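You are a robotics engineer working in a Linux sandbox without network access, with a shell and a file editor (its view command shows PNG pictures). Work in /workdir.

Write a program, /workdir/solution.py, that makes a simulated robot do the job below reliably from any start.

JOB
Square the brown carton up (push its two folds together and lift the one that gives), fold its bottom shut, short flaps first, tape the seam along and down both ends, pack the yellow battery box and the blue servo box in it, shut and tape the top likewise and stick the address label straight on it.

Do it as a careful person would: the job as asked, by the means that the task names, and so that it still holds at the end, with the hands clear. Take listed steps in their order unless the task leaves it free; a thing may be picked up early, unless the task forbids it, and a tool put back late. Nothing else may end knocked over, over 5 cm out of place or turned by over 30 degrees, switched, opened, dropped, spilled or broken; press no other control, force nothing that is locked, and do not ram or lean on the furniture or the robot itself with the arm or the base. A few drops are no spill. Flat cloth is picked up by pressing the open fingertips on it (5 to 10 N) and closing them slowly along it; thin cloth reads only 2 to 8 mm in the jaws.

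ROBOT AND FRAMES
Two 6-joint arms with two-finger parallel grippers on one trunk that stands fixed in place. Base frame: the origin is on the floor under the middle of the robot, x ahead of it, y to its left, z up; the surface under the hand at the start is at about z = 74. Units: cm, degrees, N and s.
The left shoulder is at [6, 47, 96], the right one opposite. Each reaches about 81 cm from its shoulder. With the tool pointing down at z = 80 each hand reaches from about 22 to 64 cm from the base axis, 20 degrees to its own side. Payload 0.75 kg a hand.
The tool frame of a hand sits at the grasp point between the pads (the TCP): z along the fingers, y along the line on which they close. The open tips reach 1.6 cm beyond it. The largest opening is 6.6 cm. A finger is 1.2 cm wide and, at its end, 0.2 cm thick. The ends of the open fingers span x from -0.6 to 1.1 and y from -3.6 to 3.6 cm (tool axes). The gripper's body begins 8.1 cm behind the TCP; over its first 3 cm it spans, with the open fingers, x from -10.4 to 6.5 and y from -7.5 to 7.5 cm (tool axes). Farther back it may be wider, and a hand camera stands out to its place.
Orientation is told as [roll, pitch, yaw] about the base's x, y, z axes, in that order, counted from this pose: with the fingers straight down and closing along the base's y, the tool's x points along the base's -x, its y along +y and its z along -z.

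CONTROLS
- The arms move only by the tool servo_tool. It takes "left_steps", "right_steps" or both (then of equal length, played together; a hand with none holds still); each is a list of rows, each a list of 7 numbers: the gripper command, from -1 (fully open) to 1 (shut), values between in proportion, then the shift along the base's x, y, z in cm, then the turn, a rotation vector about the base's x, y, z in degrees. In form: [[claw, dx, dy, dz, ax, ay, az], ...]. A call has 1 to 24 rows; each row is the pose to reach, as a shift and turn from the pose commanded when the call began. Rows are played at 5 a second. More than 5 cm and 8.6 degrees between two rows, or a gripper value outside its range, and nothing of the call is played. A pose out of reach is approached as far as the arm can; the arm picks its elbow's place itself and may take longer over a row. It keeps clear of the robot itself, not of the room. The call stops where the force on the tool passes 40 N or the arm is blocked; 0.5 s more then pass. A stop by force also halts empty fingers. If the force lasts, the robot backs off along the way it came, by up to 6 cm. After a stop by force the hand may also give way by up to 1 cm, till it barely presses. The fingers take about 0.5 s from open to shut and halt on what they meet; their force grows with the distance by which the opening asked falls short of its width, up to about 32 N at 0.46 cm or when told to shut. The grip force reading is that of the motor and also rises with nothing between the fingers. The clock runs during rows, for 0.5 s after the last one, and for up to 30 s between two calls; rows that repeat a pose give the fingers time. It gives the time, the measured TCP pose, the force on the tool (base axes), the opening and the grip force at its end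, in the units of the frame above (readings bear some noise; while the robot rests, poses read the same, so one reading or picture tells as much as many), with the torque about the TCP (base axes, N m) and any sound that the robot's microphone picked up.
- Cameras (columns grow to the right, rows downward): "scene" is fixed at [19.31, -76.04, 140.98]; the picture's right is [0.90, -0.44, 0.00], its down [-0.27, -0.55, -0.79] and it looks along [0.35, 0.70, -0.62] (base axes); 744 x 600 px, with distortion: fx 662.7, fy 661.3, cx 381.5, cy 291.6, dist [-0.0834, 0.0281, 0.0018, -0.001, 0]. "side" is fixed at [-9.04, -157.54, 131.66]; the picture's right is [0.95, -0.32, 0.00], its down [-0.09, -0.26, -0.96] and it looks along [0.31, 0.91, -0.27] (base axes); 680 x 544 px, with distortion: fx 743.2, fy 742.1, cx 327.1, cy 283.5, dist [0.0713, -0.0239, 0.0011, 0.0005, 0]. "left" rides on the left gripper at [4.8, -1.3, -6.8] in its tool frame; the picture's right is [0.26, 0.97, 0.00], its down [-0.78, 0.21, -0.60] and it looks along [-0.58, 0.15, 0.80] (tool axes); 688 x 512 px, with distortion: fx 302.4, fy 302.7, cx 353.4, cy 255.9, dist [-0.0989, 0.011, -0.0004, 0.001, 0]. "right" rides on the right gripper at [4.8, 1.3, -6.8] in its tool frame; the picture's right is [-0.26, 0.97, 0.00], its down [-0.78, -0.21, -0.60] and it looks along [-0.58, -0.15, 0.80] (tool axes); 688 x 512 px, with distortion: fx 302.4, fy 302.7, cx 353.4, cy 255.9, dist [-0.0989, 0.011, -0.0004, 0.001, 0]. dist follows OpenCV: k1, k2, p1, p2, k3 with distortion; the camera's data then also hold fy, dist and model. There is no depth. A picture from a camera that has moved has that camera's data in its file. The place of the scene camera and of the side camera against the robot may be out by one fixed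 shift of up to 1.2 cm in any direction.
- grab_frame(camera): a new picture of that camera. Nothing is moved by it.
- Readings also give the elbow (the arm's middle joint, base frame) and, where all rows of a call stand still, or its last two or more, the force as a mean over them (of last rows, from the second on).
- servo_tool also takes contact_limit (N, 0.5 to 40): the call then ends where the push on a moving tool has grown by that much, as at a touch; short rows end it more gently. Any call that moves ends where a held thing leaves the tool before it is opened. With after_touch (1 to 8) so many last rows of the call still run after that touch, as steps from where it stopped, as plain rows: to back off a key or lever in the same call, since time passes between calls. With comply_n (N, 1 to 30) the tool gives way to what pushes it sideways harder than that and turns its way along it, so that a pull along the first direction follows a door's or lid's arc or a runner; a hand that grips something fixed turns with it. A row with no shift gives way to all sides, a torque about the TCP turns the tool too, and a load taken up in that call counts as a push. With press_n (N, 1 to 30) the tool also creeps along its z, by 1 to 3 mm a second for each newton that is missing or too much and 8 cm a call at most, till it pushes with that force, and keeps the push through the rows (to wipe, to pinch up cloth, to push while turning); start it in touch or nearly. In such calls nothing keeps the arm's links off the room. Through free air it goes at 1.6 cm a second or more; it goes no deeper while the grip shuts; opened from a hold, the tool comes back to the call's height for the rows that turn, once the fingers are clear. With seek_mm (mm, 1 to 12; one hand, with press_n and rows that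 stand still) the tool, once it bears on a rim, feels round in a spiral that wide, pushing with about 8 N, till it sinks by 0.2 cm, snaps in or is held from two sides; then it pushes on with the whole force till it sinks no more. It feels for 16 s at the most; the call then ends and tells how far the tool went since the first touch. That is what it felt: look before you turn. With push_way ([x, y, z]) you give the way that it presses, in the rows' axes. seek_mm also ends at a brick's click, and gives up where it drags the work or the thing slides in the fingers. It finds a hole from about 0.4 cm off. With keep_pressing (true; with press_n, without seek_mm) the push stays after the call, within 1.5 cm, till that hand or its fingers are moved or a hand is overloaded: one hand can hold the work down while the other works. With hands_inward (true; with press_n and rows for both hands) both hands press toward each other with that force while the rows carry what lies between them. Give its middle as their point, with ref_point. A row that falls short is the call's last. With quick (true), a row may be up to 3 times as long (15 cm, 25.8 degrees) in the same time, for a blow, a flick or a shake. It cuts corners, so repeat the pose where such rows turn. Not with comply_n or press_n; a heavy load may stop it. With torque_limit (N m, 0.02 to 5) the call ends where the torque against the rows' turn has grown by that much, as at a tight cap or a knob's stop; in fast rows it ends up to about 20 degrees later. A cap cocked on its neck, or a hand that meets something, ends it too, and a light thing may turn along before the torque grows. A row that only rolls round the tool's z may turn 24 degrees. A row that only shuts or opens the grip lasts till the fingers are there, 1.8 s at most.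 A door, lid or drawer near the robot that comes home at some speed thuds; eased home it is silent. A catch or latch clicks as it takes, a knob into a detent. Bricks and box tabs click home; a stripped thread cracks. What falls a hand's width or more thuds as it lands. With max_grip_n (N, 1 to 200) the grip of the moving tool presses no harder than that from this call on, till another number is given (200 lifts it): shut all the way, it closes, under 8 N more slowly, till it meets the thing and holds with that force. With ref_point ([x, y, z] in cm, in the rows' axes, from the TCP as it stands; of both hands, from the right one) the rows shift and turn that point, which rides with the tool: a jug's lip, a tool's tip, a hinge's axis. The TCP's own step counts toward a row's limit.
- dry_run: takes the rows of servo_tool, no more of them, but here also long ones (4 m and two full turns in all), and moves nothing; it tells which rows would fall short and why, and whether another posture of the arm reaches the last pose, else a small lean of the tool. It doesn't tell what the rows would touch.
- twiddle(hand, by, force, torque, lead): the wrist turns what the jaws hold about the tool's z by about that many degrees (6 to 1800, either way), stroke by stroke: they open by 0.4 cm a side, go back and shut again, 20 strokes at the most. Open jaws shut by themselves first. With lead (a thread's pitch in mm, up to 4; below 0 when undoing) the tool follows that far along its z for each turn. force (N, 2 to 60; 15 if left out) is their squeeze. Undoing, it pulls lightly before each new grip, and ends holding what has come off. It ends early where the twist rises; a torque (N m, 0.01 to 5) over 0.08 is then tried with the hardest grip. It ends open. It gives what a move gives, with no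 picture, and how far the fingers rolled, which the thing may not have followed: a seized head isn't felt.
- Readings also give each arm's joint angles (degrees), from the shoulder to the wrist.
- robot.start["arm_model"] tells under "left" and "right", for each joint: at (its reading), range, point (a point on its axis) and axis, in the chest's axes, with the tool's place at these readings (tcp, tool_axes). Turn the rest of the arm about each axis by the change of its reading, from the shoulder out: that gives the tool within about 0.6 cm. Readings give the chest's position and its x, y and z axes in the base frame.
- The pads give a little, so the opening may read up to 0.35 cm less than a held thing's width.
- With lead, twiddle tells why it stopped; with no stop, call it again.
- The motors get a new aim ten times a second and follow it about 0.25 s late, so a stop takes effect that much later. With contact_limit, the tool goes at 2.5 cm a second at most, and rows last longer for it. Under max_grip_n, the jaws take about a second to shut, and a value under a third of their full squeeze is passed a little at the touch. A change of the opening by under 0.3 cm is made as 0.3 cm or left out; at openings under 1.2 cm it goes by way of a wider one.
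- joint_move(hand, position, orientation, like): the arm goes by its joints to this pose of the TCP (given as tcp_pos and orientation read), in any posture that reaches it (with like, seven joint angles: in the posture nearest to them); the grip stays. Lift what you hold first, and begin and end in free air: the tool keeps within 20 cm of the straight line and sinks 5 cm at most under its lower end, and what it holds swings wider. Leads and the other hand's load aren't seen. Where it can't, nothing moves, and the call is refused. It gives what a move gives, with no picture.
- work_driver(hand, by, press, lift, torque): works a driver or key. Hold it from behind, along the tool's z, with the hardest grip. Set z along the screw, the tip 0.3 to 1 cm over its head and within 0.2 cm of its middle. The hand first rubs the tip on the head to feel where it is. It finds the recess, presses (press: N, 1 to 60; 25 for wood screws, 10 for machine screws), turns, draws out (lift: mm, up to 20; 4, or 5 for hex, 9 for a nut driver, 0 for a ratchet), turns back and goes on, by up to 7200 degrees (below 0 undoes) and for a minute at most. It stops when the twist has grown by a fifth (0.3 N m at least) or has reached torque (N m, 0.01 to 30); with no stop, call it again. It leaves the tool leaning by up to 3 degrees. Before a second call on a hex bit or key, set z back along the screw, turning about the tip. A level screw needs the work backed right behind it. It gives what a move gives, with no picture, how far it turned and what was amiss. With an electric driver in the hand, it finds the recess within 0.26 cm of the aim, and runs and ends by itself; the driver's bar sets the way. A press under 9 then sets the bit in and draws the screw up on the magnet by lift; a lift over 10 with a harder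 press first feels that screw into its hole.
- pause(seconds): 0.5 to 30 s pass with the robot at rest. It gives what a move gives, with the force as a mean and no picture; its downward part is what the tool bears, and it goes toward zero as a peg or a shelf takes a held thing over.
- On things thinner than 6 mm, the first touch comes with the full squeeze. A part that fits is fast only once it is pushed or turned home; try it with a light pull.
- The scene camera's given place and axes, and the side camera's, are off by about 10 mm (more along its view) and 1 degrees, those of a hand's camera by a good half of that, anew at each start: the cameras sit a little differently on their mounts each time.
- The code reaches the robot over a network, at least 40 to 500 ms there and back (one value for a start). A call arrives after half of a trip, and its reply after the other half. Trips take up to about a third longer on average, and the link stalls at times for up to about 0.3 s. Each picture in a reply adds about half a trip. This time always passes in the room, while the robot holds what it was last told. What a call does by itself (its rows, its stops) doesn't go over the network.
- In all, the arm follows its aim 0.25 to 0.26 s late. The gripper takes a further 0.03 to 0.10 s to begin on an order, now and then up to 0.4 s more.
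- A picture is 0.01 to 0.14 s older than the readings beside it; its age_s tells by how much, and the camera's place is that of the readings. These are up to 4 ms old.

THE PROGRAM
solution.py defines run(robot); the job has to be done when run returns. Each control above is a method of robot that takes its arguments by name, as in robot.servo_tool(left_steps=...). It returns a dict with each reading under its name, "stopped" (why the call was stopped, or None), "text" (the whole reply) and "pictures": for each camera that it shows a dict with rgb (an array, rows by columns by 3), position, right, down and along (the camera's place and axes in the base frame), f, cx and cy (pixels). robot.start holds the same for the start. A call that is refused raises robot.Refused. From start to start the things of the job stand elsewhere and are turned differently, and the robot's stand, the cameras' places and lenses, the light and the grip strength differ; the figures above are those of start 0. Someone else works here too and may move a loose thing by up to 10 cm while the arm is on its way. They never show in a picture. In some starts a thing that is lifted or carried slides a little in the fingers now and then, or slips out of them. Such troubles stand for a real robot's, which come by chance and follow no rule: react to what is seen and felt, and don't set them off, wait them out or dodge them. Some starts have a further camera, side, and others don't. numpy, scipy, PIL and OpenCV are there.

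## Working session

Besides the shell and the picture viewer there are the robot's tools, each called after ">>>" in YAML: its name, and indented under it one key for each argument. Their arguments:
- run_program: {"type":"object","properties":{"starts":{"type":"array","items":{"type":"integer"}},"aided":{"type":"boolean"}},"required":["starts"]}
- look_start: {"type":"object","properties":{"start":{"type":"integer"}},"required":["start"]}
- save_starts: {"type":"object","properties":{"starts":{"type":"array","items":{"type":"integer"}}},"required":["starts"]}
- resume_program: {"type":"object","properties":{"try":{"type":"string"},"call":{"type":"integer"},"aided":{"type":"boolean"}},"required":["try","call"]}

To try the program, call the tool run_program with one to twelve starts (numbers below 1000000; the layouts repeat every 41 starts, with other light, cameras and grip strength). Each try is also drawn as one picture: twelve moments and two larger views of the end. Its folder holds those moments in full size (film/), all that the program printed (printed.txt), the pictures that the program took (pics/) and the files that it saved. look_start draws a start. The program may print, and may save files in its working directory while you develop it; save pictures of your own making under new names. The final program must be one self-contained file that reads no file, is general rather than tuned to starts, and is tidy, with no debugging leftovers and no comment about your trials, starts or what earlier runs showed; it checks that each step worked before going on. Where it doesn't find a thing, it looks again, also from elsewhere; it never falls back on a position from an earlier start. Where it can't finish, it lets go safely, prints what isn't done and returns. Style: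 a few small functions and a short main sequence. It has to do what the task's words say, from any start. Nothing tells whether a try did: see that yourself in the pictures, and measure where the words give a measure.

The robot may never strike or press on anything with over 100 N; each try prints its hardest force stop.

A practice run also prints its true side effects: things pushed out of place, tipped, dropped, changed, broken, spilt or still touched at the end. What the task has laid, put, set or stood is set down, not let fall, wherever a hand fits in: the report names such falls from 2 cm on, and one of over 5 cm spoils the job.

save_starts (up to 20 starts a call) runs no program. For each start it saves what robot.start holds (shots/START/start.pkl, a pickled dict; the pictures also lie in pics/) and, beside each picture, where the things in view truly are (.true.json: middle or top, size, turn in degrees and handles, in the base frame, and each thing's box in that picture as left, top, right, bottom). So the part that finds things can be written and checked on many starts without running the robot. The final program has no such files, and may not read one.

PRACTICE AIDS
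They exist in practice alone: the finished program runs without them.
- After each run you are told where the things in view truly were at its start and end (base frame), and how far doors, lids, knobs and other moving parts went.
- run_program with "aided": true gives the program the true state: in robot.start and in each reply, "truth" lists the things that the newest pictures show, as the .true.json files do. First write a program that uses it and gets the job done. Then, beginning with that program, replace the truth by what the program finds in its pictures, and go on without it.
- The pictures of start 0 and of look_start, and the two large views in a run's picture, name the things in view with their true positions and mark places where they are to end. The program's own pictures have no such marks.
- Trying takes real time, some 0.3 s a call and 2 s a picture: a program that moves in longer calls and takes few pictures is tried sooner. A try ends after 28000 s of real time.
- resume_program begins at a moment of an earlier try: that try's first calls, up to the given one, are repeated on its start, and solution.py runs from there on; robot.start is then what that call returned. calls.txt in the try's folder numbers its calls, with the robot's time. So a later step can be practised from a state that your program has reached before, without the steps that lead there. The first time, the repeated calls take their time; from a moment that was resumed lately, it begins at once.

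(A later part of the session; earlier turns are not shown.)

```bash
cd /workdir && cat src/z_dev.py; cat src/k_main.py
```

```text
# ---------------------------------------------------------------- development helpers
import pickle, os, builtins, time, traceback, io
np.set_printoptions(precision=2, suppress=True, linewidth=200)
def print(*a, **k):
    with open('log.txt', 'a') as f: builtins.print(*a, file=f, **k)
TRUTH = {}
class Spy:
    def __init__(s, robot, calls=0):
        s.r, s.calls, s.start, s.Refused = robot, calls, robot.start, robot.Refused; s.see(robot.start); s.time = 0
    def see(s, r):
        for t in r.get('truth') or []: TRUTH[t['name'].replace('brown carton ', '')] = dict(t, call=s.calls)
    def __getattr__(s, name):
        def f(**kw):
            s.calls += 1; r = getattr(s.r, name)(**kw); s.see(r); s.time = r.get('time_s', s.time)
            more = [l[:160] for l in r['text'].split('\n') if 'heard' in l or 'reach' in l or 'left the' in l or 'slid' in l]
            if r.get('stopped') or more: print(f'    ![{s.calls}]', (r.get('stopped') or '')[:90], *more)
            return r
        return f
def _plain(o, memo):
    """program objects as plain data"""
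    if isinstance(o, Spy): return None
    if type(o).__name__ in ('Arm', 'Bot', 'View', 'Job', 'Carton', 'Thing', 'Frame'):
        if id(o) not in memo:
            memo[id(o)] = d = {'__c': type(o).__name__}
            d.update({k: _plain(v, memo) for k, v in o.__dict__.items() if k not in ('cache', 'reply')})
        return memo[id(o)]
    if isinstance(o, dict): return {k: _plain(v, memo) for k, v in o.items()}
    if isinstance(o, (list, tuple)): return type(o)(_plain(v, memo) for v in o)
    return o
def _alive(o, memo):
    if isinstance(o, dict) and '__c' in o:
        if id(o) not in memo:
            memo[id(o)] = x = object.__new__(globals()[o['__c']])
            x.__dict__.update({k: _alive(v, memo) for k, v in o.items() if k != '__c'}); x.cache = {}
        return memo[id(o)]
    if isinstance(o, dict): return {k: _alive(v, memo) for k, v in o.items()}
    if isinstance(o, (list, tuple)): return type(o)(_alive(v, memo) for v in o)
    return o
def keep(tag, what):
    k = len([f for f in os.listdir('.') if f.endswith('.pk')])
    pickle.dump((_plain(what, {}), TRUTH), open(f'{k:02}_{tag}.pk', 'wb'))
def fetch(path):
    what, truth = pickle.load(open(path, 'rb')); return _alive(what, {}), truth
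def shot(bot, tag, cams=('scene', 'side')):
    for c in cams:
        try: cv2.imwrite(f'{bot.robot.calls:03}_{tag}_{c}.png', bot.robot.grab_frame(camera=c)['pictures'][c]['rgb'][..., ::-1])
        except bot.robot.Refused: bot.robot.calls -= 0
def draw(v, faces, im=None):
    im = v.rgb[..., ::-1].copy() if im is None else im
    for f in faces:
        for a, b in zip(f, np.roll(f, -1, 0)):
            P = a + np.linspace(0, 1, max(2, int(np.linalg.norm(b - a) * 2)))[:, None] * (b - a)
            for u in v.project(P)[~hidden(v.p, P, faces)]: cv2.circle(im, tuple(np.round(u * 8).astype(int)), 6, (0, 160, 0), -1, cv2.LINE_AA, 3)
    return im
def tpose(name, T=None):
    t = (T or TRUTH).get(name); return None if t is None else np.array([*t['centre'][:2], t['yaw']])
NAMES = {'carton': 'brown carton', 'gun': 'red tape gun', 'label': 'address label', 'yellow': 'yellow battery box', 'blue': 'blue servo box'}
GAUGE = [np.zeros(3)]
def mapped(p):
    g = GAUGE[0]; p = np.array(p, float); return point((turn(UP, g[2]) @ point(p, 0))[:2] + g[:2], p[2])
def gauge(bot):
    for t in [t for t in bot.robot.start.get('truth') or [] if t['name'] in NAMES.values()]:
        d = np.subtract(TRUTH[t['name'].replace('brown carton ', '')]['centre'], t['centre'])
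        if np.linalg.norm(d) > 0.5: print('MOVED early', t['name'], d)
    ns = [n for n in NAMES if bot.places[n] is not None and NAMES[n] in TRUTH]
    def res(g):
        GAUGE[0] = g; return np.concatenate([(mapped(TRUTH[NAMES[n]]['centre']) - bot.places[n])[:2] for n in ns])
    if ns:
        r = least_squares(res, np.zeros(3), loss='soft_l1', f_scale=0.3); GAUGE[0] = bot.gauge = r.x; print('gauge', r.x, ns, r.fun)
def versus(name, pose, was):
    t = TRUTH.get(NAMES[name])
    if was is not None and np.linalg.norm((pose - was)[:2]) > 2: print('MOVED?', name, was, pose)
    if t: print('   seen', name, pose, 'err', (pose - mapped(t['centre']))[:2], round(wrap(pose[2] - t['yaw'] - GAUGE[0][2], 180), 1), 'z', t['centre'][2])
def fm(v, n=1): return '(' + ' '.join(f'{x:.{n}f}' for x in v) + ')'
def tr(bot, tag=''):
    s = f'[{bot.robot.calls}] {tag}'; F = Frame(bot.places.get('carton', (0, 0, 0)))
    for a in bot.arms:
        if a.p[2] < 99 and abs(a.p[1]) < 40: s += f' {a.side[0].upper()}{fm(F.local(a.p))} lag{fm(F.local(a.aim) - F.local(a.p))} F{fm(F.local(a.force) - F.local(0 * UP), 0)}'
    for n, t in sorted(TRUTH.items()):
        if 'now' in t and abs(t['now']) > 0.9 and n not in ('back wall', 'right wall') and not (getattr(bot, 'rim', 0) == UPRIGHT and 'top' not in n): s += f' {"".join(w[0] for w in n.split())}={t["now"]:.0f}'
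    t = TRUTH.get('brown carton')
    if t: s += f' C{fm(mapped(t["centre"]))} {t["yaw"] + GAUGE[0][2]:.0f} t{t.get("tilt")}'
    print(s)
def glob_(p):
    import glob; return sorted(glob.glob(p))[-1]
STEP = [0]
def ck(bot, tag):
    if tag == 'mid': tag = f's{STEP[0] - 1}'
    bot.pause(); bot.calls = bot.robot.calls; keep(f'ck_{tag}_T{bot.robot.time:.1f}', bot); print('CKPT', tag, 'call', bot.calls, 'time', bot.robot.time)
def failed(bot):
    print('FAILED at', [l.split('line ')[-1].replace(', in', '') for l in traceback.format_exc().split('\n') if 'line ' in l][1:]); tr(bot); shot(bot, 'fail', ('scene', 'side', 'left', 'right'))
OLD = dict(take_stock=0, park_gun=1, park_boxes=2, squeeze2=3, standup=4, shorts2=5, gun_down=6, over=6, placed_up=7, blue=9, top_shorts=10, top_turned=10)
def restore(robot):
    if robot.start['time_s'] < 1: return Bot(Spy(robot)), 0
    import glob
    c = [(abs(float(f.split('_T')[-1][:-3]) - robot.start['time_s']), f) for f in glob.glob('/workdir/runs/*/*_ck_*_T*.pk')]
    def miss(f): return sum(np.abs(a.q - np.delete(robot.start[a.side + '_joint angles'], 2)).sum() for a in fetch(f)[0].arms)
    path = min([f for d, f in sorted(c)[:6]], key=miss); print('from', path, robot.start['time_s'], miss(path))
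    bot, T = fetch(path); TRUTH.update(T); bot.robot = Spy(robot, bot.calls); GAUGE[0] = getattr(bot, 'gauge', np.zeros(3)); bot.reply = robot.start
    for k, v in dict(edge=26, heard='', taped=False, corner=2, flaps=np.zeros(4), rim=None).items():
        if not hasattr(bot, k): setattr(bot, k, v)
    if miss(path) > 1:
        bot.note(robot.start)
        for a in bot.arms: a.rest(); a.busy = False; a.grip = OPEN if a.width > 3 else SHUT
    tag = path.split('_ck_')[1].split('_T')[0]
    return bot, (OLD[tag] if tag in OLD else int(tag[1:])) + 1
def main(robot, last=14, tries=1, first=None, before=None, extra=None):
    bot, k0 = restore(robot)
    if before: before(bot)
    for k in range(k0 if first is None else first, last + 1):
        STEP[0] = k; print('==', k, STEPS[k][0], f'(t={bot.robot.time:.0f})')
        try:
            if not attempt(bot, STEPS[k][1], tries): print('GAVE UP'); return
        except Exception: print('BUG', traceback.format_exc()); shot(bot, 'bug'); return
        ck(bot, f's{k}')
    if extra:
        try: extra(bot)
        except Exception: print('BUG', traceback.format_exc()); tr(bot); shot(bot, 'bug', ('scene', 'side', 'left', 'right'))
    print('END')
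def peek(bot, tag=''):
    """fresh truth"""
    bot.robot.grab_frame(camera='scene'); tr(bot, tag)
def gt(bot, tag=''):
    """the gun's roller: aimed, by the hand's pose and by the truth"""
    bot.robot.grab_frame(camera='scene'); c, R = bot.carton, bot.R
    t = TRUTH['red tape gun']; A, r = in_hand(getattr(bot, 'seat', SEAT), ROLLER); top = np.array([0, 0, c.rim + CARD]); G0 = R.R @ A
    def res(x):
        G = spin(x) @ G0; return np.r_[(G @ [-9.33, -1.66, 0] - mapped(t['handles'][0]) + mapped(t['centre'])) / 0.07, (np.degrees(np.arccos(G[2, 2])) - t['tilt']) / 0.4, wrap(bearing(G[:, 0]) - t['yaw'] - GAUGE[0][2]) * np.hypot(*G[:2, 0]) / 0.4, x / 5]
    x = least_squares(res, np.zeros(3)).x; true = mapped(t['centre']) + spin(x) @ G0 @ (ROLLER * [1, 1, 0])
    walls = [TRUTH[n] for n in ('left wall', 'right wall')]
    print(f'[{bot.robot.calls}] {tag} aim{fm(c.local(R.aim + R.aim_R @ r) - top)} hand{fm(c.local(R.p + R.R @ r) - top)} true{fm(c.local(true) - top)} rot{fm(G0.T @ x, 0)} F{fm(c.local(R.force) - c.local(0 * UP), 0)} w {R.width} q{fm(R.q[3:], 0)} C{fm(c.local(mapped(np.mean([w["centre"] for w in walls], 0)))[:2])} {wrap(TRUTH["brown carton"]["yaw"] + GAUGE[0][2] - c.pose[2], 180):.0f}',
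          *[f'{TRUTH[n]["now"]:.0f}' for n in sorted(TRUTH) if n.startswith(('front', 'back')) and 'flap' in n])
def ct(bot, stop):
    bot.robot.grab_frame(camera='scene'); F = stop[0]; w = [mapped(TRUTH[n]['centre']) for n in ('brown carton', 'back wall', 'left wall', 'right wall')]
    print(f'[{bot.robot.calls}]', fm(stop[1:]), *[f'{a.side[0]} lag{fm(F.local(a.aim) - F.local(a.p))} rot{fm(rotvec(a.aim_R @ a.R.T), 0)} F{a.force @ F.v:.0f} q{fm(a.q[3:], 0)}' for a in bot.arms], 'C', fm(F.local(np.mean(w, 0))), 'ends', fm(F.local(w[3]) - F.local(w[2])), 'sides', fm(F.local(w[1]) - F.local(w[0])))
def bt(bot, colour, tag):
    peek(bot, tag); t = TRUTH[NAMES[colour]]; print('      box', fm(bot.carton.local(mapped(t['centre']))), round(wrap(t['yaw'] + GAUGE[0][2] - bot.carton.pose[2] - 90, 180)), t.get('tilt'), 'age', bot.robot.calls - t['call'])
def lt(bot, tag, cams=('scene',)):
    shot(bot, tag, cams); t = TRUTH['address label']; L = bot.L
    print(f'[{bot.robot.calls}] {tag} L{fm(L.p)} lag{fm(L.aim - L.p)} F{fm(L.force, 0)} w {L.width} q{fm(L.q, 0)} label{fm(mapped(t["centre"]))} {t["yaw"] + GAUGE[0][2]:.1f} t{t.get("tilt")} age {bot.robot.calls - t["call"]}', {k: v for k, v in t.items() if k not in ('centre', 'yaw', 'tilt', 'call', 'name', 'box')})
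LITE = True     # no calls of its own, so that the robot does just what the final program does
if LITE:
    _shot = shot
    def shot(bot, tag, cams=('scene', 'side')):
        if tag in ('fail', 'bug'): _shot(bot, tag, cams)
    def peek(bot, tag=''): tr(bot, tag)
    def gt(bot, tag=''):
        c, R = bot.carton, bot.R; r = in_hand(getattr(bot, 'seat', SEAT), ROLLER)[1]; top = np.array([0, 0, c.rim + CARD])
        print(f'[{bot.robot.calls}] {tag} aim{fm(c.local(R.aim + R.aim_R @ r) - top)} hand{fm(c.local(R.p + R.R @ r) - top)} F{fm(c.local(R.force) - c.local(0 * UP), 0)} w {R.width} q{fm(R.q[3:], 0)}')
    def ct(bot, stop): tr(bot, fm(stop[1:]))
    def bt(bot, colour, tag): tr(bot, tag)
    def lt(bot, tag, cams=None): tr(bot, tag)
    def ck(bot, tag):
        if tag == 'mid': tag = f's{STEP[0] - 1}'
        bot.calls = bot.robot.calls; keep(f'ck_{tag}_T{bot.robot.time:.1f}', bot); print('CKPT', tag, 'call', bot.calls, 'time', bot.robot.time)


# ---------------------------------------------------------------- the job

def return_gun(bot):
    """Slides the gun back to where it lay, or as little to the right of that as the carton leaves room."""
    for shift in np.arange(0, 3.1, 0.5):
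        goal = bot.places['home'] - shift * Y
        if clearance(bot, placed(ROLL, goal[None])[0, :, 0] * [1, 1, 0] + (TABLE + 3) * UP, 'gun') > 2.5:
            break
    slide_gun(bot, goal)


def clear_hands(bot):
    stand_aside(bot, *bot.arms)


STEPS = [('finding the things', take_stock), ('moving the tape gun aside', park_gun),
         ('moving the boxes aside', park_boxes), ('squaring the carton up', square_up),
         ('standing it up', stand_up), ('folding the short bottom flaps', shut_short_flaps),
         ('shutting and taping the bottom', shut_and_tape), ('turning the carton over', turn_over),
         ('packing the yellow box', pack_yellow), ('packing the blue box', pack_blue),
         ('folding the short top flaps', shut_short_flaps), ('shutting and taping the top', shut_and_tape),
         ('sticking the label on', stick_label), ('putting the tape gun back', return_gun),
         ('taking the hands away', clear_hands)]


def attempt(bot, step, tries=4):
    """Does a step, and does it again where it has not worked. Tells whether it has worked."""
    for _ in range(tries):
        try:
            step(bot)
            return True
        except Exception as trouble:        # refused calls and failed fits count, too
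            print(trouble)
            failed(bot)  #DEV
            for arm in bot.arms:
                    withdraw(bot, arm)
    return False


def run(robot):
    bot = Bot(robot)
    for k, (_, step) in enumerate(STEPS):
        if not attempt(bot, step):
            print('Not done:', ', '.join(name for name, _ in STEPS[k:]))
            return
```

```bash
cd /workdir && sed -n 186,216p runs/146_start1013/calls.txt | cut -c1-260; echo; for d in runs/13[0]_* runs/14[2-6]_*; do [ -f $d/log.txt ] && { echo $d; grep -h -E "at edge|flap 55|\] in |pinned" $d/log.txt | head -4 | cut -c1-200; }; done | head -150
```

```text
186 445.6 s servo_tool
187 447.3 s servo_tool
188 448.1 s servo_tool
189 448.9 s servo_tool
190 449.7 s servo_tool
191 450.4 s servo_tool
192 451.2 s servo_tool
193 452.0 s servo_tool
194 452.8 s servo_tool
195 452.9 s grab_frame
196 454.9 s servo_tool
197 455.7 s servo_tool
198 456.5 s servo_tool
199 457.2 s servo_tool
200 458.0 s servo_tool
201 459.2 s servo_tool
202 459.9 s servo_tool
203 461.7 s servo_tool
204 466.9 s servo_tool
205 469.7 s servo_tool
206 472.1 s servo_tool
207 472.8 s servo_tool
208 473.6 s servo_tool
209 475.6 s servo_tool
210 476.8 s servo_tool
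211 477.6 s servo_tool
212 478.3 s servo_tool
213 479.1 s servo_tool
214 479.9 s servo_tool
215 480.7 s servo_tool
216 482.2 s servo_tool

runs/130_start261
[230] at edge L(2.9 -1.7 1.0) lag(-0.9 -0.3 -2.2) F(-5 -1 12) R(12.9 -9.4 2.0) lag(0.1 0.0 -0.0) F(2 -8 5) bbf=-1 lw=2 C(40.6 -8.5 74.2) -62 t0
[231] flap 55 L(3.0 -1.3 1.0) lag(-1.0 -0.7 -2.2) F(-3 1 11) R(13.2 -6.3 7.5) lag(-0.2 0.4 0.9) F(1 -5 -14) bbf=-50 lw=2 C(40.9 -8.4 74.2) -60 t0
[235] in L(3.0 -1.3 1.0) lag(-1.0 -0.7 -2.2) F(-4 1 11) R(19.0 -9.4 1.3) lag(0.0 0.1 0.0) F(-1 -5 3) bbf=-22 lw=2 C(40.9 -8.4 74.2) -60 t0
[245] pinned L(2.0 -1.8 4.0) lag(0.0 -0.2 -0.2) F(8 1 -5) R(19.0 -8.9 0.4) lag(-0.0 -0.3 -0.3) F(-0 -1 7) bbf=-22 lw=2 C(40.3 -7.9 74.5) -60 t2
runs/130_start262
[195] at edge L(-0.7 -2.7 0.9) lag(-1.3 0.7 -3.4) F(-5 2 16) R(13.8 -10.3 1.9) lag(-0.1 0.3 0.1) F(-1 -13 10) lw=2 C(37.1 -16.2 74.2) -45 t0
[196] flap 55 L(-0.6 -2.5 0.9) lag(-1.4 0.5 -3.4) F(-5 2 16) R(13.8 -7.0 7.6) lag(-0.1 0.6 0.8) F(3 -4 -10) bbf=-52 lw=2 C(37.3 -15.9 74.2) -43 t0
[201] in L(-0.6 -2.5 0.9) lag(-1.4 0.5 -3.4) F(-2 1 16) R(19.6 -9.8 1.2) lag(0.1 0.1 0.1) F(-3 -3 4) bbf=-24 lw=2 C(37.3 -15.9 74.2) -43 t0
[211] pinned L(-1.9 -2.3 2.8) lag(-0.1 0.3 -0.3) F(6 -2 -4) R(19.8 -9.5 0.4) lag(-0.1 -0.3 -0.4) F(-3 -6 12) bbf=-24 lw=2 C(36.8 -15.2 74.5) -43 t2
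runs/130_start263
[184] at edge L(3.1 -1.5 1.2) lag(-1.1 -0.5 -2.1) F(-4 -1 12) R(13.6 -9.6 2.2) lag(-0.0 0.2 0.0) F(1 -9 7) lw=2 C(39.8 -8.8 74.2) -60 t0
[185] flap 55 L(3.1 -1.2 1.3) lag(-1.1 -0.8 -2.1) F(-3 1 12) R(13.7 -6.5 7.6) lag(-0.2 0.7 1.0) F(2 -4 -12) bbf=-50 lw=2 C(40.1 -8.7 74.2) -58 t0
[189] in L(3.1 -1.2 1.2) lag(-1.1 -0.8 -2.1) F(-3 1 13) R(19.5 -9.0 1.1) lag(0.0 -0.1 0.2) F(0 -3 4) bbf=-22 lw=2 C(40.1 -8.7 74.2) -58 t0
[197] pinned L(1.9 -1.5 4.2) lag(0.1 -0.5 -0.1) F(9 1 -5) R(19.4 -8.5 0.6) lag(0.1 -0.6 -0.3) F(-0 -7 13) bbf=-22 lw=2 C(39.6 -7.9 74.5) -58 t2
runs/130_start264
[228] at edge L(3.0 -1.8 1.1) lag(-1.0 -0.2 -1.9) F(-7 0 11) R(13.2 -9.6 2.0) lag(-0.1 0.0 -0.0) F(1 -9 7) lw=2 C(39.6 -8.2 74.2) -61 t0
[229] flap 55 L(3.0 -1.4 1.1) lag(-1.0 -0.6 -1.9) F(-5 1 9) R(13.4 -6.5 7.4) lag(-0.3 0.5 1.0) F(2 -6 -11) bbf=-48 lw=2 C(39.9 -8.0 74.2) -59 t0
[233] in L(3.0 -1.4 1.1) lag(-1.0 -0.6 -1.9) F(-4 2 12) R(19.1 -9.1 1.3) lag(0.0 -0.2 0.0) F(1 -4 5) bbf=-21 lw=2 C(39.9 -8.0 74.2) -59 t0
[242] pinned L(2.0 -1.8 4.3) lag(-0.0 -0.2 -0.1) F(8 1 -5) R(19.0 -8.8 0.5) lag(0.2 -0.4 -0.3) F(-0 -4 5) bbf=-21 lw=2 C(39.3 -7.5 74.5) -59 t2
runs/130_start265
[203] at edge L(2.9 -2.1 1.2) lag(-0.9 0.1 -1.9) F(-8 1 12) R(13.4 -9.7 2.0) lag(-0.1 0.2 0.0) F(2 -12 9) lw=2 C(39.9 -8.9 74.2) -58 t0
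[204] flap 55 L(3.0 -1.7 1.3) lag(-1.0 -0.3 -1.9) F(-4 3 10) R(13.5 -6.6 7.6) lag(-0.2 0.6 0.9) F(2 -6 -10) bbf=-51 lw=2 C(40.2 -8.8 74.2) -57 t0
[209] in L(3.0 -1.7 1.3) lag(-1.0 -0.3 -1.9) F(-2 2 12) R(19.2 -9.3 1.2) lag(0.1 0.1 0.1) F(1 -5 4) bbf=-23 lw=2 C(40.2 -8.8 74.2) -57 t0
[217] pinned L(2.1 -2.2 4.3) lag(-0.1 0.2 0.1) F(9 1 -5) R(19.2 -9.1 0.5) lag(0.1 -0.2 -0.3) F(-1 -3 9) bbf=-23 lw=2 C(39.6 -8.4 74.5) -57 t2
runs/130_start266
[181] at edge L(3.1 -2.0 1.2) lag(-1.1 0.0 -2.5) F(-5 1 15) R(13.3 -9.6 2.0) lag(0.1 0.2 0.0) F(-0 -7 4) lw=2 C(39.7 -9.1 74.2) -60 t0
[182] flap 55 L(3.2 -1.7 1.2) lag(-1.2 -0.3 -2.5) F(-3 2 13) R(13.5 -6.7 7.5) lag(-0.1 0.8 0.9) F(1 -3 -12) bbf=-50 lw=2 C(39.9 -9.0 74.2) -59 t0
[186] in L(3.2 -1.7 1.2) lag(-1.2 -0.3 -2.5) F(-2 1 13) R(19.4 -9.4 1.1) lag(0.0 0.2 0.2) F(1 -5 5) bbf=-22 lw=2 C(40.0 -9.0 74.2) -59 t0
[195] pinned L(1.9 -2.1 3.9) lag(0.1 0.1 -0.1) F(9 2 -5) R(19.4 -9.0 0.4) lag(0.0 -0.2 -0.3) F(-0 -5 11) bbf=-22 lw=2 C(39.5 -8.5 74.5) -59 t2
runs/130_start267
[212] at edge L(2.9 -2.0 1.1) lag(-0.9 0.0 -2.0) F(-7 0 13) R(13.2 -9.6 2.1) lag(0.1 0.2 -0.0) F(1 -8 4) lw=2 C(40.1 -8.1 74.2) -59 t0
[213] flap 55 L(3.0 -1.6 1.1) lag(-1.0 -0.4 -2.0) F(-3 2 11) R(13.6 -6.5 7.4) lag(-0.2 0.6 1.0) F(1 -4 -11) bbf=-49 lw=2 C(40.5 -7.9 74.2) -57 t0
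[217] in L(3.0 -1.6 1.1) lag(-1.0 -0.4 -2.0) F(-3 1 13) R(19.4 -9.4 1.0) lag(-0.0 0.2 0.3) F(1 -3 4) bbf=-22 lw=2 C(40.5 -7.9 74.2) -57 t0
[226] pinned L(1.9 -2.2 4.3) lag(0.1 0.2 -0.2) F(8 1 -4) R(19.4 -9.1 0.4) lag(-0.0 -0.1 -0.3) F(-0 -6 12) bbf=-22 lw=2 C(39.9 -7.4 74.5) -57 t2
runs/130_start268
[189] at edge L(2.9 -1.7 1.0) lag(-0.9 -0.3 -2.0) F(-9 1 12) R(13.3 -9.7 2.0) lag(0.1 0.3 0.0) F(0 -12 9) lw=2 lsr=7 C(39.0 -9.9 74.2) -59 t0
[190] flap 55 L(3.1 -1.2 1.1) lag(-1.1 -0.8 -2.0) F(-5 1 11) R(13.6 -6.7 7.5) lag(-0.2 0.7 0.9) F(3 -5 -11) bbf=-49 lw=2 lsr=7 C(39.3 -9.8 74.2) -57 t0
[194] in L(3.1 -1.2 1.0) lag(-1.1 -0.8 -2.0) F(-3 0 12) R(19.4 -9.3 1.2) lag(-0.0 0.1 0.1) F(0 -5 4) bbf=-22 lw=2 lsr=7 C(39.3 -9.8 74.2) -57 t0
[203] pinned L(1.8 -1.6 4.1) lag(0.2 -0.4 -0.1) F(5 0 -5) R(19.3 -9.0 0.5) lag(0.0 -0.2 -0.3) F(-0 -6 13) bbf=-22 lw=2 lsr=7 C(38.8 -9.1 74.5) -57 t2
runs/142_start300
[230] at edge L(3.0 -2.0 1.3) lag(-1.0 0.0 -2.5) F(-7 0 14) R(13.4 -9.6 1.9) lag(-0.0 0.1 0.1) F(1 -14 11) lw=2 C(40.0 -8.4 74.2) -60 t0
[231] flap 55 L(3.0 -1.6 1.3) lag(-1.0 -0.4 -2.5) F(-4 1 13) R(13.7 -6.5 7.4) lag(-0.3 0.5 1.0) F(1 -3 -13) bbf=-48 lw=2 C(40.4 -8.2 74.2) -58 t0
[235] in L(3.1 -1.6 1.3) lag(-1.1 -0.4 -2.5) F(-3 1 12) R(19.4 -9.3 1.2) lag(-0.1 0.1 0.1) F(1 -4 6) bbf=-22 lw=2 C(40.4 -8.3 74.2) -58 t0
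[244] pinned L(1.9 -1.9 3.9) lag(0.1 -0.1 -0.1) F(9 1 -4) R(19.4 -9.0 0.4) lag(-0.0 -0.2 -0.3) F(1 -3 8) bbf=-22 lw=2 C(40.1 -7.9 74.5) -58 t2
runs/142_start301
[200] at edge L(2.9 -1.9 1.3) lag(-0.9 -0.1 -1.9) F(-3 1 12) R(13.4 -9.5 2.1) lag(0.0 -0.0 -0.1) F(1 -9 7) bbf=-2 lw=2 C(39.4 -8.5 74.2) -60 t0
[201] flap 55 L(3.0 -1.7 1.3) lag(-1.0 -0.3 -2.0) F(-1 3 11) R(13.5 -6.5 7.5) lag(-0.1 0.5 0.9) F(1 -4 -13) bbf=-51 lw=2 C(39.7 -8.4 74.2) -59 t0
[205] in L(3.0 -1.7 1.3) lag(-1.0 -0.3 -1.9) F(-2 1 11) R(19.4 -9.2 1.4) lag(-0.1 -0.1 -0.1) F(0 -5 4) bbf=-23 lw=2 C(39.7 -8.4 74.2) -59 t0
[215] pinned L(1.8 -2.2 4.4) lag(0.2 0.2 -0.0) F(8 2 -5) R(19.3 -9.0 0.4) lag(0.0 -0.3 -0.4) F(1 -4 10) bbf=-23 lw=2 C(39.3 -8.0 74.5) -58 t2
runs/142_start302
[241] at edge L(3.2 -1.9 1.0) lag(-1.2 -0.1 -2.1) F(-6 0 12) R(13.5 -9.6 2.0) lag(-0.1 0.1 0.0) F(1 -11 8) lw=2 C(40.3 -8.8 74.2) -60 t0
[242] flap 55 L(3.2 -1.5 1.0) lag(-1.2 -0.5 -2.1) F(-5 2 12) R(13.8 -6.6 7.3) lag(-0.5 0.7 1.1) F(0 -5 -12) bbf=-49 lw=2 C(40.6 -8.7 74.2) -58 t0
[246] in L(3.3 -1.5 1.0) lag(-1.3 -0.5 -2.1) F(-1 2 12) R(19.5 -9.4 1.2) lag(-0.2 0.2 0.1) F(1 -4 4) bbf=-22 lw=2 C(40.6 -8.7 74.2) -58 t0
[255] pinned L(1.9 -2.0 3.9) lag(0.1 -0.0 0.0) F(8 1 -4) R(19.3 -9.0 0.4) lag(0.0 -0.2 -0.3) F(-1 -5 10) bbf=-22 lw=2 C(39.9 -8.0 74.5) -58 t2
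runs/142_start303
[182] at edge L(-0.6 -2.3 1.0) lag(-1.4 0.3 -3.1) F(-7 3 16) R(13.9 -9.9 2.0) lag(-0.2 0.2 0.1) F(-1 -13 11) lw=2 lsr=7 C(37.4 -16.0 74.2) -47 t0
[183] flap 55 L(-0.5 -2.0 1.0) lag(-1.5 0.0 -3.1) F(-4 2 15) R(13.8 -6.8 7.6) lag(-0.1 0.6 0.8) F(2 -5 -11) bbf=-50 lw=2 lsr=7 rbf=1 C(37.7 -15.8 74.2) -45 t0
[186] in L(-0.5 -2.0 1.0) lag(-1.5 0.0 -3.1) F(-4 2 14) R(19.7 -9.6 1.1) lag(0.1 0.1 0.2) F(-2 -3 4) bbf=-22 lw=2 lsr=7 rbf=1 C(37.7 -15.9 74.2) -45 t0
[195] pinned L(-2.0 -1.8 3.0) lag(-0.0 -0.2 -0.1) F(5 -1 -4) R(19.7 -9.2 0.5) lag(-0.0 -0.3 -0.3) F(-2 -5 12) bbf=-22 lw=2 lsr=7 C(37.2 -15.1 74.5) -46 t2
runs/142_start304
[179] at edge L(3.1 -1.7 1.2) lag(-1.1 -0.3 -2.2) F(-6 0 13) R(13.7 -9.7 2.2) lag(-0.2 0.2 0.1) F(3 -14 10) lw=2 C(39.8 -8.4 74.2) -60 t0
[180] flap 55 L(3.2 -1.2 1.2) lag(-1.2 -0.8 -2.2) F(-3 1 11) R(14.0 -6.6 7.4) lag(-0.5 0.7 1.1) F(1 -5 -13) bbf=-47 lw=2 C(40.2 -8.3 74.2) -58 t0
[183] in L(3.2 -1.2 1.2) lag(-1.2 -0.8 -2.2) F(-3 1 12) R(19.6 -9.1 1.3) lag(-0.0 -0.0 0.0) F(0 -4 4) bbf=-21 lw=2 C(40.2 -8.3 74.2) -58 t0
[190] pinned L(2.0 -1.6 4.1) lag(-0.0 -0.4 -0.1) F(8 2 -5) R(19.6 -8.9 0.7) lag(-0.0 -0.3 -0.3) F(0 -6 11) bbf=-21 lw=2 C(39.5 -7.6 74.5) -58 t2
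runs/142_start305
[229] at edge L(2.9 -1.7 1.2) lag(-0.9 -0.3 -1.9) F(-7 -0 12) R(13.6 -9.4 2.0) lag(-0.1 0.0 0.0) F(1 -10 7) lw=2 C(40.3 -8.2 74.2) -61 t0
[230] flap 55 L(3.0 -1.2 1.3) lag(-1.0 -0.8 -2.0) F(-4 1 10) R(13.8 -6.4 7.4) lag(-0.3 0.5 1.0) F(3 -5 -12) bbf=-48 lw=2 rbf=1 C(40.6 -8.0 74.2) -58 t0
[234] in L(3.0 -1.2 1.2) lag(-1.0 -0.8 -1.9) F(-4 0 12) R(19.6 -9.3 1.3) lag(-0.1 0.2 -0.0) F(1 -4 4) bbf=-20 lw=2 rbf=1 C(40.6 -8.0 74.2) -58 t0
[242] pinned L(1.7 -1.8 4.5) lag(0.3 -0.2 -0.2) F(9 2 -4) R(19.6 -9.1 0.5) lag(-0.1 -0.1 -0.3) F(1 -2 8) bbf=-20 lw=2 C(39.8 -7.3 74.5) -59 t2
runs/142_start306
[210] at edge L(3.1 -1.6 1.3) lag(-1.1 -0.4 -2.2) F(-7 1 13) R(13.4 -9.6 2.1) lag(0.0 0.2 0.0) F(3 -12 10) lw=2 C(39.9 -8.6 74.2) -59 t0
[211] flap 55 L(3.2 -1.2 1.4) lag(-1.2 -0.8 -2.2) F(-5 1 12) R(13.7 -6.5 7.7) lag(-0.3 0.6 0.9) F(1 -3 -11) bbf=-50 lw=2 C(40.2 -8.4 74.2) -57 t0
[215] in L(3.3 -1.2 1.4) lag(-1.3 -0.8 -2.2) F(-4 1 12) R(19.4 -9.5 1.2) lag(0.1 0.3 0.1) F(-1 -4 4) bbf=-23 lw=2 C(40.2 -8.5 74.2) -57 t0
[223] pinned L(2.0 -1.6 4.1) lag(-0.0 -0.4 0.0) F(6 1 -5) R(19.3 -9.0 0.5) lag(0.1 -0.2 -0.3) F(1 -6 12) bbf=-23 lw=2 C(39.6 -7.8 74.5) -57 t2
runs/142_start307
[181] at edge L(3.0 -1.9 1.3) lag(-1.0 -0.1 -1.9) F(-5 2 11) R(13.1 -9.6 2.0) lag(0.1 0.1 0.0) F(1 -14 12) lw=2 C(39.8 -8.7 74.2) -60 t0
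[182] flap 55 L(3.1 -1.5 1.3) lag(-1.1 -0.5 -2.0) F(-7 1 11) R(13.4 -6.6 7.3) lag(-0.2 0.6 1.0) F(1 -5 -12) bbf=-47 lw=2 C(40.2 -8.5 74.2) -58 t0
[186] in L(3.2 -1.5 1.3) lag(-1.2 -0.5 -1.9) F(-4 1 11) R(19.2 -9.4 1.2) lag(-0.0 0.1 0.1) F(-0 -5 4) bbf=-21 lw=2 C(40.2 -8.5 74.2) -58 t0
[196] pinned L(2.0 -2.1 4.6) lag(0.0 0.1 -0.2) F(7 1 -4) R(19.1 -9.1 0.4) lag(0.1 -0.2 -0.4) F(0 -5 11) bbf=-21 lw=2 C(39.6 -8.1 74.5) -58 t2
runs/145_start1031
[224] at edge L(3.0 -1.9 1.4) lag(-1.0 -0.1 -2.4) F(-5 -0 14) R(13.5 -9.6 2.1) lag(0.1 0.2 0.0) F(0 -10 6) lw=2 C(40.1 -8.4 74.2) -60 t0
[225] flap 55 L(3.1 -1.5 1.3) lag(-1.1 -0.5 -2.3) F(-4 1 13) R(13.7 -6.5 7.6) lag(-0.2 0.6 1.0) F(1 -5 -11) bbf=-50 lw=2 C(40.4 -8.2 74.2) -58 t0
[229] in L(3.1 -1.5 1.3) lag(-1.1 -0.5 -2.3) F(-3 -0 13) R(19.6 -9.4 1.3) lag(-0.0 0.2 0.0) F(-0 -5 3) bbf=-22 lw=2 C(40.4 -8.3 74.2) -58 t0
[237] pinned L(1.7 -1.8 3.9) lag(0.3 -0.2 0.1) F(8 1 -4) R(19.4 -8.9 0.5) lag(0.1 -0.2 -0.3) F(-1 -5 11) bbf=-22 lw=2 C(39.9 -7.7 74.5) -59 t2
runs/145_start1034
[199] at edge L(3.1 -2.3 1.2) lag(-1.1 0.3 -2.4) F(-6 0 12) R(13.2 -9.8 2.0) lag(0.0 0.2 0.0) F(2 -13 10) lw=2 C(40.0 -8.5 74.2) -61 t0
[200] flap 55 L(3.2 -1.8 1.2) lag(-1.2 -0.2 -2.4) F(-3 1 13) R(13.5 -6.8 7.2) lag(-0.3 0.8 1.1) F(2 -8 -12) bbf=-47 lw=2 C(40.3 -8.3 74.2) -59 t0
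[204] in L(3.3 -1.8 1.2) lag(-1.3 -0.2 -2.4) F(-4 1 12) R(19.4 -9.4 1.2) lag(-0.1 0.1 0.1) F(0 -5 5) bbf=-21 lw=2 C(40.3 -8.3 74.2) -59 t0
[213] pinned L(2.1 -2.4 4.2) lag(-0.1 0.4 -0.3) F(6 0 -4) R(19.3 -9.1 0.4) lag(-0.0 -0.2 -0.3) F(-0 -6 12) bbf=-21 lw=2 C(39.9 -7.9 74.5) -60 t2
runs/145_start1036
[233] at edge L(3.1 -2.0 1.0) lag(-1.1 -0.0 -2.1) F(-6 -1 14) R(13.4 -9.5 1.9) lag(0.0 0.1 -0.0) F(0 -7 3) lw=2 C(39.9 -8.9 74.2) -61 t0
[234] flap 55 L(3.2 -1.6 1.0) lag(-1.2 -0.4 -2.1) F(-2 2 12) R(13.7 -6.3 7.5) lag(-0.2 0.5 0.8) F(1 -5 -11) bbf=-52 lw=2 C(40.2 -8.7 74.2) -59 t0
[239] in L(3.2 -1.6 1.0) lag(-1.2 -0.4 -2.1) F(-2 0 13) R(19.4 -9.2 1.2) lag(0.1 0.0 0.1) F(0 -3 4) bbf=-23 lw=2 C(40.2 -8.8 74.2) -59 t0
[250] pinned L(1.7 -2.1 3.5) lag(0.3 0.1 0.5) F(8 1 -5) R(19.3 -8.8 0.3) lag(0.2 -0.3 -0.4) F(-1 -6 11) bbf=-23 lw=2 C(39.5 -8.0 74.5) -59 t2
runs/145_start1037
[185] at edge L(3.1 -1.7 1.2) lag(-1.1 -0.3 -2.2) F(-7 -1 13) R(13.1 -9.7 2.0) lag(0.2 0.3 0.0) F(-1 -12 10) btf=-2 lw=2 C(40.5 -8.6 74.2) -63 t0
[186] flap 55 L(3.2 -1.4 1.2) lag(-1.2 -0.6 -2.2) F(-1 0 12) R(13.4 -6.6 7.4) lag(-0.1 0.6 1.0) F(0 -7 -9) bbf=-51 btf=-2 lw=2 C(40.8 -8.5 74.2) -61 t0
[191] in L(3.2 -1.4 1.2) lag(-1.2 -0.6 -2.2) F(-2 0 12) R(19.4 -9.3 1.4) lag(-0.1 0.0 -0.1) F(-1 -6 5) bbf=-23 btf=-2 lw=2 C(40.8 -8.5 74.2) -61 t0
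[201] pinned L(1.8 -1.8 4.0) lag(0.2 -0.2 0.1) F(8 1 -4) R(19.4 -8.8 0.4) lag(-0.1 -0.4 -0.4) F(-1 -5 11) bbf=-23 btf=-1 lw=2 C(40.2 -7.7 74.5) -60 t2
runs/146_start1013
[203] at edge L(3.3 -1.6 1.1) lag(-1.3 -0.4 -2.3) F(-5 -1 14) R(13.5 -9.1 3.1) lag(-0.1 -0.2 -0.3) F(2 -5 4) lw=2 C(40.1 -8.8 74.2) -60 t0
[204] flap 55 L(3.3 -1.6 1.1) lag(-1.3 -0.4 -2.3) F(-5 -0 13) R(13.6 -5.9 9.2) lag(-0.2 0.1 -0.0) F(1 -1 -7) lw=2 C(40.1 -8.8 74.2) -60 t0
[209] in L(3.3 -1.6 1.1) lag(-1.3 -0.4 -2.3) F(-3 -1 13) R(19.5 -8.8 1.5) lag(-0.0 -0.3 -0.2) F(0 -4 4) lw=2 C(40.1 -8.8 74.2) -60 t0
[215] pinned L(2.2 -1.7 3.8) lag(-0.2 -0.3 0.0) F(9 2 -6) R(19.3 -8.6 1.0) lag(0.2 -0.5 -0.5) F(0 -3 7) lw=2 C(39.8 -8.3 74.5) -60 t2
runs/146_start1034
[179] at edge L(3.1 -1.9 1.2) lag(-1.1 -0.1 -2.3) F(-7 -0 13) R(13.0 -9.8 2.0) lag(0.2 0.2 0.1) F(2 -11 8) lw=2 C(39.7 -8.3 74.2) -60 t0
[180] flap 55 L(3.2 -1.5 1.3) lag(-1.2 -0.5 -2.3) F(-4 2 12) R(13.4 -6.8 7.4) lag(-0.2 0.7 1.0) F(1 -6 -12) bbf=-47 lw=2 C(40.1 -8.2 74.2) -58 t0
[183] in L(3.2 -1.5 1.2) lag(-1.2 -0.5 -2.3) F(-4 -1 13) R(19.2 -9.3 1.3) lag(0.0 -0.1 0.0) F(1 -4 5) bbf=-21 lw=2 C(40.1 -8.2 74.2) -58 t0
[192] pinned L(2.0 -2.0 4.2) lag(0.0 -0.0 -0.3) F(7 1 -5) R(19.1 -9.0 0.5) lag(0.1 -0.3 -0.3) F(0 -6 10) bbf=-21 lw=2 C(39.6 -7.6 74.5) -58 t2
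runs/146_start1036
[232] at edge L(3.1 -2.0 1.0) lag(-1.1 0.0 -2.0) F(-3 1 13) R(13.4 -9.5 1.9) lag(0.1 0.1 0.0) F(0 -10 6) lw=2 C(39.7 -8.7 74.2) -61 t0
[233] flap 55 L(3.2 -1.7 1.1) lag(-1.2 -0.3 -2.0) F(-2 1 12) R(13.6 -6.4 7.4) lag(-0.2 0.6 0.9) F(0 -4 -11) bbf=-51 lw=2 C(40.0 -8.6 74.2) -59 t0
[237] in L(3.2 -1.7 1.0) lag(-1.2 -0.3 -2.0) F(-2 1 12) R(19.4 -9.2 1.2) lag(0.1 0.0 0.1) F(-1 -3 4) bbf=-23 lw=2 C(40.0 -8.6 74.2) -59 t0
[247] pinned L(1.9 -2.1 3.8) lag(0.1 0.1 0.3) F(6 1 -4) R(19.3 -8.9 0.3) lag(0.2 -0.3 -0.3) F(1 -5 9) bbf=-23 lw=2 C(39.3 -7.8 74.5) -59 t2
runs/146_start262
[184] at edge L(-0.2 -2.0 1.0) lag(-1.8 -0.0 -3.7) F(-5 2 17) R(14.1 -9.9 2.0) lag(-0.4 0.0 0.0) F(0 -14 10) lw=2 C(37.6 -16.0 74.2) -47 t0
[185] flap 55 L(-0.1 -1.8 1.0) lag(-1.9 -0.2 -3.7) F(-3 1 16) R(13.8 -6.6 7.7) lag(-0.1 0.3 0.6) F(4 -4 -10) bbf=-55 lw=2 C(37.7 -16.0 74.2) -46 t0
[190] in L(-0.0 -1.8 1.0) lag(-2.0 -0.2 -3.7) F(-2 1 16) R(19.7 -9.5 1.4) lag(-0.1 -0.0 -0.1) F(-2 -3 5) bbf=-26 lw=2 C(37.8 -16.0 74.2) -46 t0
[200] pinned L(-1.6 -1.7 2.9) lag(-0.4 -0.3 -0.6) F(6 -0 -4) R(19.8 -9.3 0.4) lag(-0.1 -0.2 -0.4) F(-2 -3 8) bbf=-25 lw=2 C(37.1 -15.0 74.5) -46 t2
runs/146_start268
[203] at edge L(3.1 -1.9 1.1) lag(-1.1 -0.1 -2.0) F(-5 -0 12) R(13.5 -9.8 1.8) lag(-0.1 0.2 0.3) F(1 -10 4) lw=2 lsr=7 C(39.4 -9.7 74.2) -60 t0
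[204] flap 55 L(3.2 -1.4 1.1) lag(-1.2 -0.6 -2.0) F(-4 2 12) R(13.6 -6.6 7.5) lag(-0.2 0.6 1.0) F(3 -5 -11) bbf=-48 lw=2 lsr=7 C(39.8 -9.5 74.2) -58 t0
[208] in L(3.2 -1.4 1.1) lag(-1.2 -0.6 -2.0) F(-3 1 11) R(19.4 -9.8 1.2) lag(0.1 0.5 0.1) F(0 -4 3) bbf=-22 lw=2 lsr=7 C(39.8 -9.5 74.2) -58 t0
[216] pinned L(2.0 -2.1 3.9) lag(-0.0 0.1 0.2) F(7 1 -4) R(19.2 -9.4 0.5) lag(0.2 0.2 -0.3) F(-1 -3 7) bbf=-22 lw=2 lsr=7 C(39.3 -9.1 74.5) -58 t2
runs/146_start300
[229] at edge L(2.7 -2.0 1.2) lag(-0.7 -0.0 -2.3) F(-7 -0 12) R(13.0 -9.7 2.0) lag(-0.0 0.1 0.0) F(2 -11 8) lw=2 C(39.4 -8.5 74.2) -61 t0
[230] flap 55 L(2.8 -1.4 1.3) lag(-0.8 -0.6 -2.3) F(-6 2 12) R(13.3 -6.5 7.3) lag(-0.3 0.5 1.0) F(2 -6 -10) bbf=-48 lw=2 C(39.8 -8.2 74.2) -58 t0
[233] in L(2.8 -1.4 1.3) lag(-0.8 -0.6 -2.3) F(-4 1 13) R(19.0 -9.2 1.4) lag(0.0 -0.1 -0.1) F(1 -5 3) bbf=-21 lw=2 C(39.8 -8.3 74.2) -58 t0
[244] pinned L(1.7 -2.1 4.5) lag(0.3 0.1 -0.5) F(8 1 -5) R(19.0 -8.9 0.3) lag(0.1 -0.4 -0.4) F(1 -5 10) bbf=-21 lw=2 C(39.2 -7.7 74.5) -58 t2
```

```bash
cd /workdir && grep -n "def confirm" -A32 src/*.py | cut -c1-200; grep -n "def lying_carton" -A30 src/*.py | cut -c1-200; grep -n "def flat_carton" -A12 src/*.py | cut -c1-200; grep -n "def withdraw" -A30 src/*.py | cut -c1-200;  grep -n "def rise" -A16 src/*.py | cut -c1-200; grep -n "\.feel(\|\.land(\|\.sink(" src/*.py | cut -c1-220
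```

```text
src/e_clear.py:30:def confirm(bot, arm, shape, frame):
src/e_clear.py-31-    """A last look from where the hand is, just before it touches a thing. Gives the thing's frame."""
src/e_clear.py-32-    pose, score = fit([photo(bot, arm)], shape, frame.pose, (0.5, 0.5, 2), 500, 1)
src/e_clear.py-33-    print('   confirm', pose - frame.pose, round(score, 2))  #DEV
src/e_clear.py-34-    if score < 0.4 or np.any(np.abs(pose - frame.pose) > (1.5, 1.5, 8)):
src/e_clear.py-35-        raise Trouble('a thing is not where it was seen')
src/e_clear.py-36-    return Frame(pose)
src/e_clear.py-37-
src/e_clear.py-38-
src/e_clear.py-39-def make_way(bot, arm):
src/e_clear.py-40-    """The other hand stands aside, and this one is high."""
src/e_clear.py-41-    other = bot.L if arm is bot.R else bot.R
src/e_clear.py-42-    if abs(other.p[1]) < 30 and not other.busy:
src/e_clear.py-43-        stand_aside(bot, other)
src/e_clear.py-44-    if arm.p[2] < 88:
src/e_clear.py-45-        rise(bot, arm, height=89)
src/e_clear.py-46-
src/e_clear.py-47-
src/e_clear.py-48-def take_stock(bot):
src/e_clear.py-49-    views = survey(bot)
src/e_clear.py-50-    for name, finder in FINDERS.items():
src/e_clear.py-51-        bot.places[name] = finder(views)
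src/e_clear.py-52-    bot.edge = find_edge(views)
src/e_clear.py-53-    print('edge', bot.edge)  #DEV
src/e_clear.py-54-    gauge(bot)  #DEV
src/e_clear.py-55-    for name in FINDERS:
src/e_clear.py-56-        if bot.places[name] is None:
src/e_clear.py-57-            locate(bot, name)
src/e_clear.py-58-    corners = flat_carton(np.array([bot.places['carton'], opening_place(bot)]))
src/e_clear.py-59-    row = min(-43, corners[..., 1].min() - 5)
src/e_clear.py-60-    bot.parking = {'blue': (35, row, 85), 'yellow': (48, row, 20), 'gun': (45, min(row - 15, bot.places['gun'][1]), 0)}
src/e_clear.py-61-
src/e_clear.py-62-
src/d_things.py:29:def lying_carton(x):
src/d_things.py-30-    """x: the middle of the wall on the table, its heading, the corner angle and that of the near flap on top."""
src/d_things.py-31-    a = x[:, 3, None, None]
src/d_things.py-32-    along, up, across = np.moveaxis(tube(x[:, 3], np.zeros(4), x[:, 4:] * [0, 0, 1, 0]), -1, 0)
src/d_things.py-33-    return placed(np.stack([along + WIDTH / 2 * cos(a), across, up + WIDTH / 2 * sin(a) + CARD], -1), x)
src/d_things.py-34-
src/d_things.py-35-
src/d_things.py-36-def flat_carton(x):
src/d_things.py-37-    return lying_carton(np.column_stack([x, np.tile((2, 0), (len(x), 1))]))
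src/d_things.py-38-
src/d_things.py-39-
src/d_things.py-40-def line(corners, height):
src/d_things.py-41-    """Edges from corner to corner, as thin faces."""
src/d_things.py-42-    corners = [point(corner, height) for corner in corners]
src/d_things.py-43-    return np.array([face(a, b - a, 0.02 * unit(np.cross(UP, b - a))) for a, b in zip(corners, corners[1:])])
src/d_things.py-44-
src/d_things.py-45-
src/d_things.py-46-def ring(middle, radius, height):
src/d_things.py-47-    return line([middle + radius * heading(a)[:2] for a in range(0, 361, 24)], height)
src/d_things.py-48-
src/d_things.py-49-
src/d_things.py-50-HANDLE, HUB = block((12.4, 2.2, 3.2), (-9.0, -1.7), 1.3), ring((3.3, 0.9), 3.75, 5.5)
src/d_things.py-51-GUN = np.concatenate([HANDLE, HUB, ring((3.3, 0.9), 5.3, 5.4)])
src/d_things.py-52-OVERTURNED_GUN = np.concatenate([block((10.8, 2.2, 3.2), (-9.6, 1.8), 0.4), ring((3.5, -0.9), 5.3, 5.4)[8:14],
src/d_things.py-53-                                 line([(13.9, 5.8), (9.5, 4.8), (-4, 3.5), (-4, -2), (6.4, -2.2), (14.5, 4.8)], 5.6)])
src/d_things.py-54-LABEL = block((7.6, 11.4, 7.5))[:1]
src/d_things.py-55-FEEDER = np.concatenate([LABEL, block((11.8, 10.9, 7.4), (0, 2.95))])
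src/d_things.py-56-
src/d_things.py-57-
src/d_things.py-58-def tint(view, colour):
src/d_things.py-59-    """How much each pixel has that colour, from 0 to 1."""
src/d_things.py:36:def flat_carton(x):
src/d_things.py-37-    return lying_carton(np.column_stack([x, np.tile((2, 0), (len(x), 1))]))
src/d_things.py-38-
src/d_things.py-39-
src/d_things.py-40-def line(corners, height):
src/d_things.py-41-    """Edges from corner to corner, as thin faces."""
src/d_things.py-42-    corners = [point(corner, height) for corner in corners]
src/d_things.py-43-    return np.array([face(a, b - a, 0.02 * unit(np.cross(UP, b - a))) for a, b in zip(corners, corners[1:])])
src/d_things.py-44-
src/d_things.py-45-
src/d_things.py-46-def ring(middle, radius, height):
src/d_things.py-47-    return line([middle + radius * heading(a)[:2] for a in range(0, 361, 24)], height)
src/d_things.py-48-
src/e_clear.py:94:def withdraw(bot, arm):
src/e_clear.py-95-    """Wherever the hand is, it eases off, lets go and rises."""
src/e_clear.py-96-    arm.rest()
src/e_clear.py-97-    arm.busy = False
src/e_clear.py-98-    if arm.p[2] < 97:
src/e_clear.py-99-        bot.move(arm, grip=min(max(arm.grip, arm.width + 1.6), OPEN), max_grip_n=200)
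src/e_clear.py-100-        backs = [arm.aim - back * arm.aim_R[:, 2] + UP for back in range(4, -1, -1)]
src/e_clear.py-101-        bot.move(arm, max(backs, key=lambda p: min(np.linalg.norm(arm.wrist(p, arm.aim_R)), 16.5)), step=1.2, free=True)
src/e_clear.py-102-        rise(bot, arm, height=97)
src/e_clear.py-103-
src/e_clear.py-104-
src/e_clear.py-105-def slide_gun(bot, goal):
src/e_clear.py-106-    """Slides the gun over the table to a place. Gives where it lay."""
src/e_clear.py-107-    was = grip_gun(bot, 0)
src/e_clear.py-108-    bot.check(bot.move(bot.R, Frame(goal).at(*GUN_GRIP) + 0.3 * UP, turn(UP, goal[2]) @ DOWN, step=1.5))
src/e_clear.py-109-    let_go(bot, bot.R, 4.6)
src/e_clear.py-110-    bot.places['gun'] = np.array(goal, float)
src/e_clear.py-111-    if np.any(np.abs(locate(bot, 'gun').pose - goal) > (2.5, 2.5, 12)):
src/e_clear.py-112-        raise Trouble('the gun has not followed')
src/e_clear.py-113-    return was.pose
src/e_clear.py-114-
src/e_clear.py-115-
src/e_clear.py-116-def park_gun(bot):
src/e_clear.py-117-    bot.places.setdefault('home', bot.places['gun'])
src/e_clear.py-118-    was = slide_gun(bot, bot.parking['gun'])
src/e_clear.py-119-    if np.linalg.norm(was[:2] - bot.places['home'][:2]) < 12:
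src/e_clear.py-120-        bot.places['home'] = was
src/e_clear.py-121-
src/e_clear.py-122-
src/e_clear.py-123-def clearance(bot, points, but):
src/e_clear.py-124-    """How far the points keep from the table and from the things on it, but one."""
src/b_sight.py:181:def rise(bot, *arms, height=95):
src/b_sight.py-182-    """The hands go up: straight, or with the fingers turning down where the wrist would lock on that way."""
src/b_sight.py-183-    for arm in arms:
src/b_sight.py-184-        p, R = point(arm.aim, max(arm.aim[2], height)), arm.aim_R
src/b_sight.py-185-        while np.linalg.norm(arm.wrist(p, R)) > 60.2:
src/b_sight.py-186-            p = p - 0.5 * heading(bearing(p - arm.shoulder))
src/b_sight.py-187-        if arm.ease([(stop, R) for stop in np.linspace(arm.aim, p, 12)], arm.q) > 5 or R[2, 2] < -0.9:
src/b_sight.py-188-            bot.check(bot.move(arm, p, free=True))
src/b_sight.py-189-        else:
src/b_sight.py-190-            bot.travel({arm: (p, spin(45 * np.cross(R[:, 2], -UP)) @ R, arm.grip)})
src/b_sight.py-191-
src/b_sight.py-192-
src/b_sight.py-193-def stand_aside(bot, *arms):
src/b_sight.py-194-    """The hands rise and go to the sides."""
src/b_sight.py-195-    rise(bot, *arms)
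src/b_sight.py-196-    bot.travel({arm: (np.array(ASIDE[arm.side], float), DOWN, OPEN) for arm in arms})
src/b_sight.py-197-
src/a_base.py:373:        self.sink(arm, p, most, 0.5)
src/a_base.py:378:        higher = self.land(arm, p)
src/e_clear.py:231:            bot.land(arm, p, 0.3)
src/f_square.py:85:    middle = middle + bot.feel(arm, carton.at(12.5, -MOUTH - 0.75, 0.1) + middle)
src/f_square.py:108:    middle = middle + bot.feel(arm, *under(0, 21.8))
src/f_square.py:132:    bot.sink(R, pin, 1, 0.25)       # lightly, or the fingertip digs in
```

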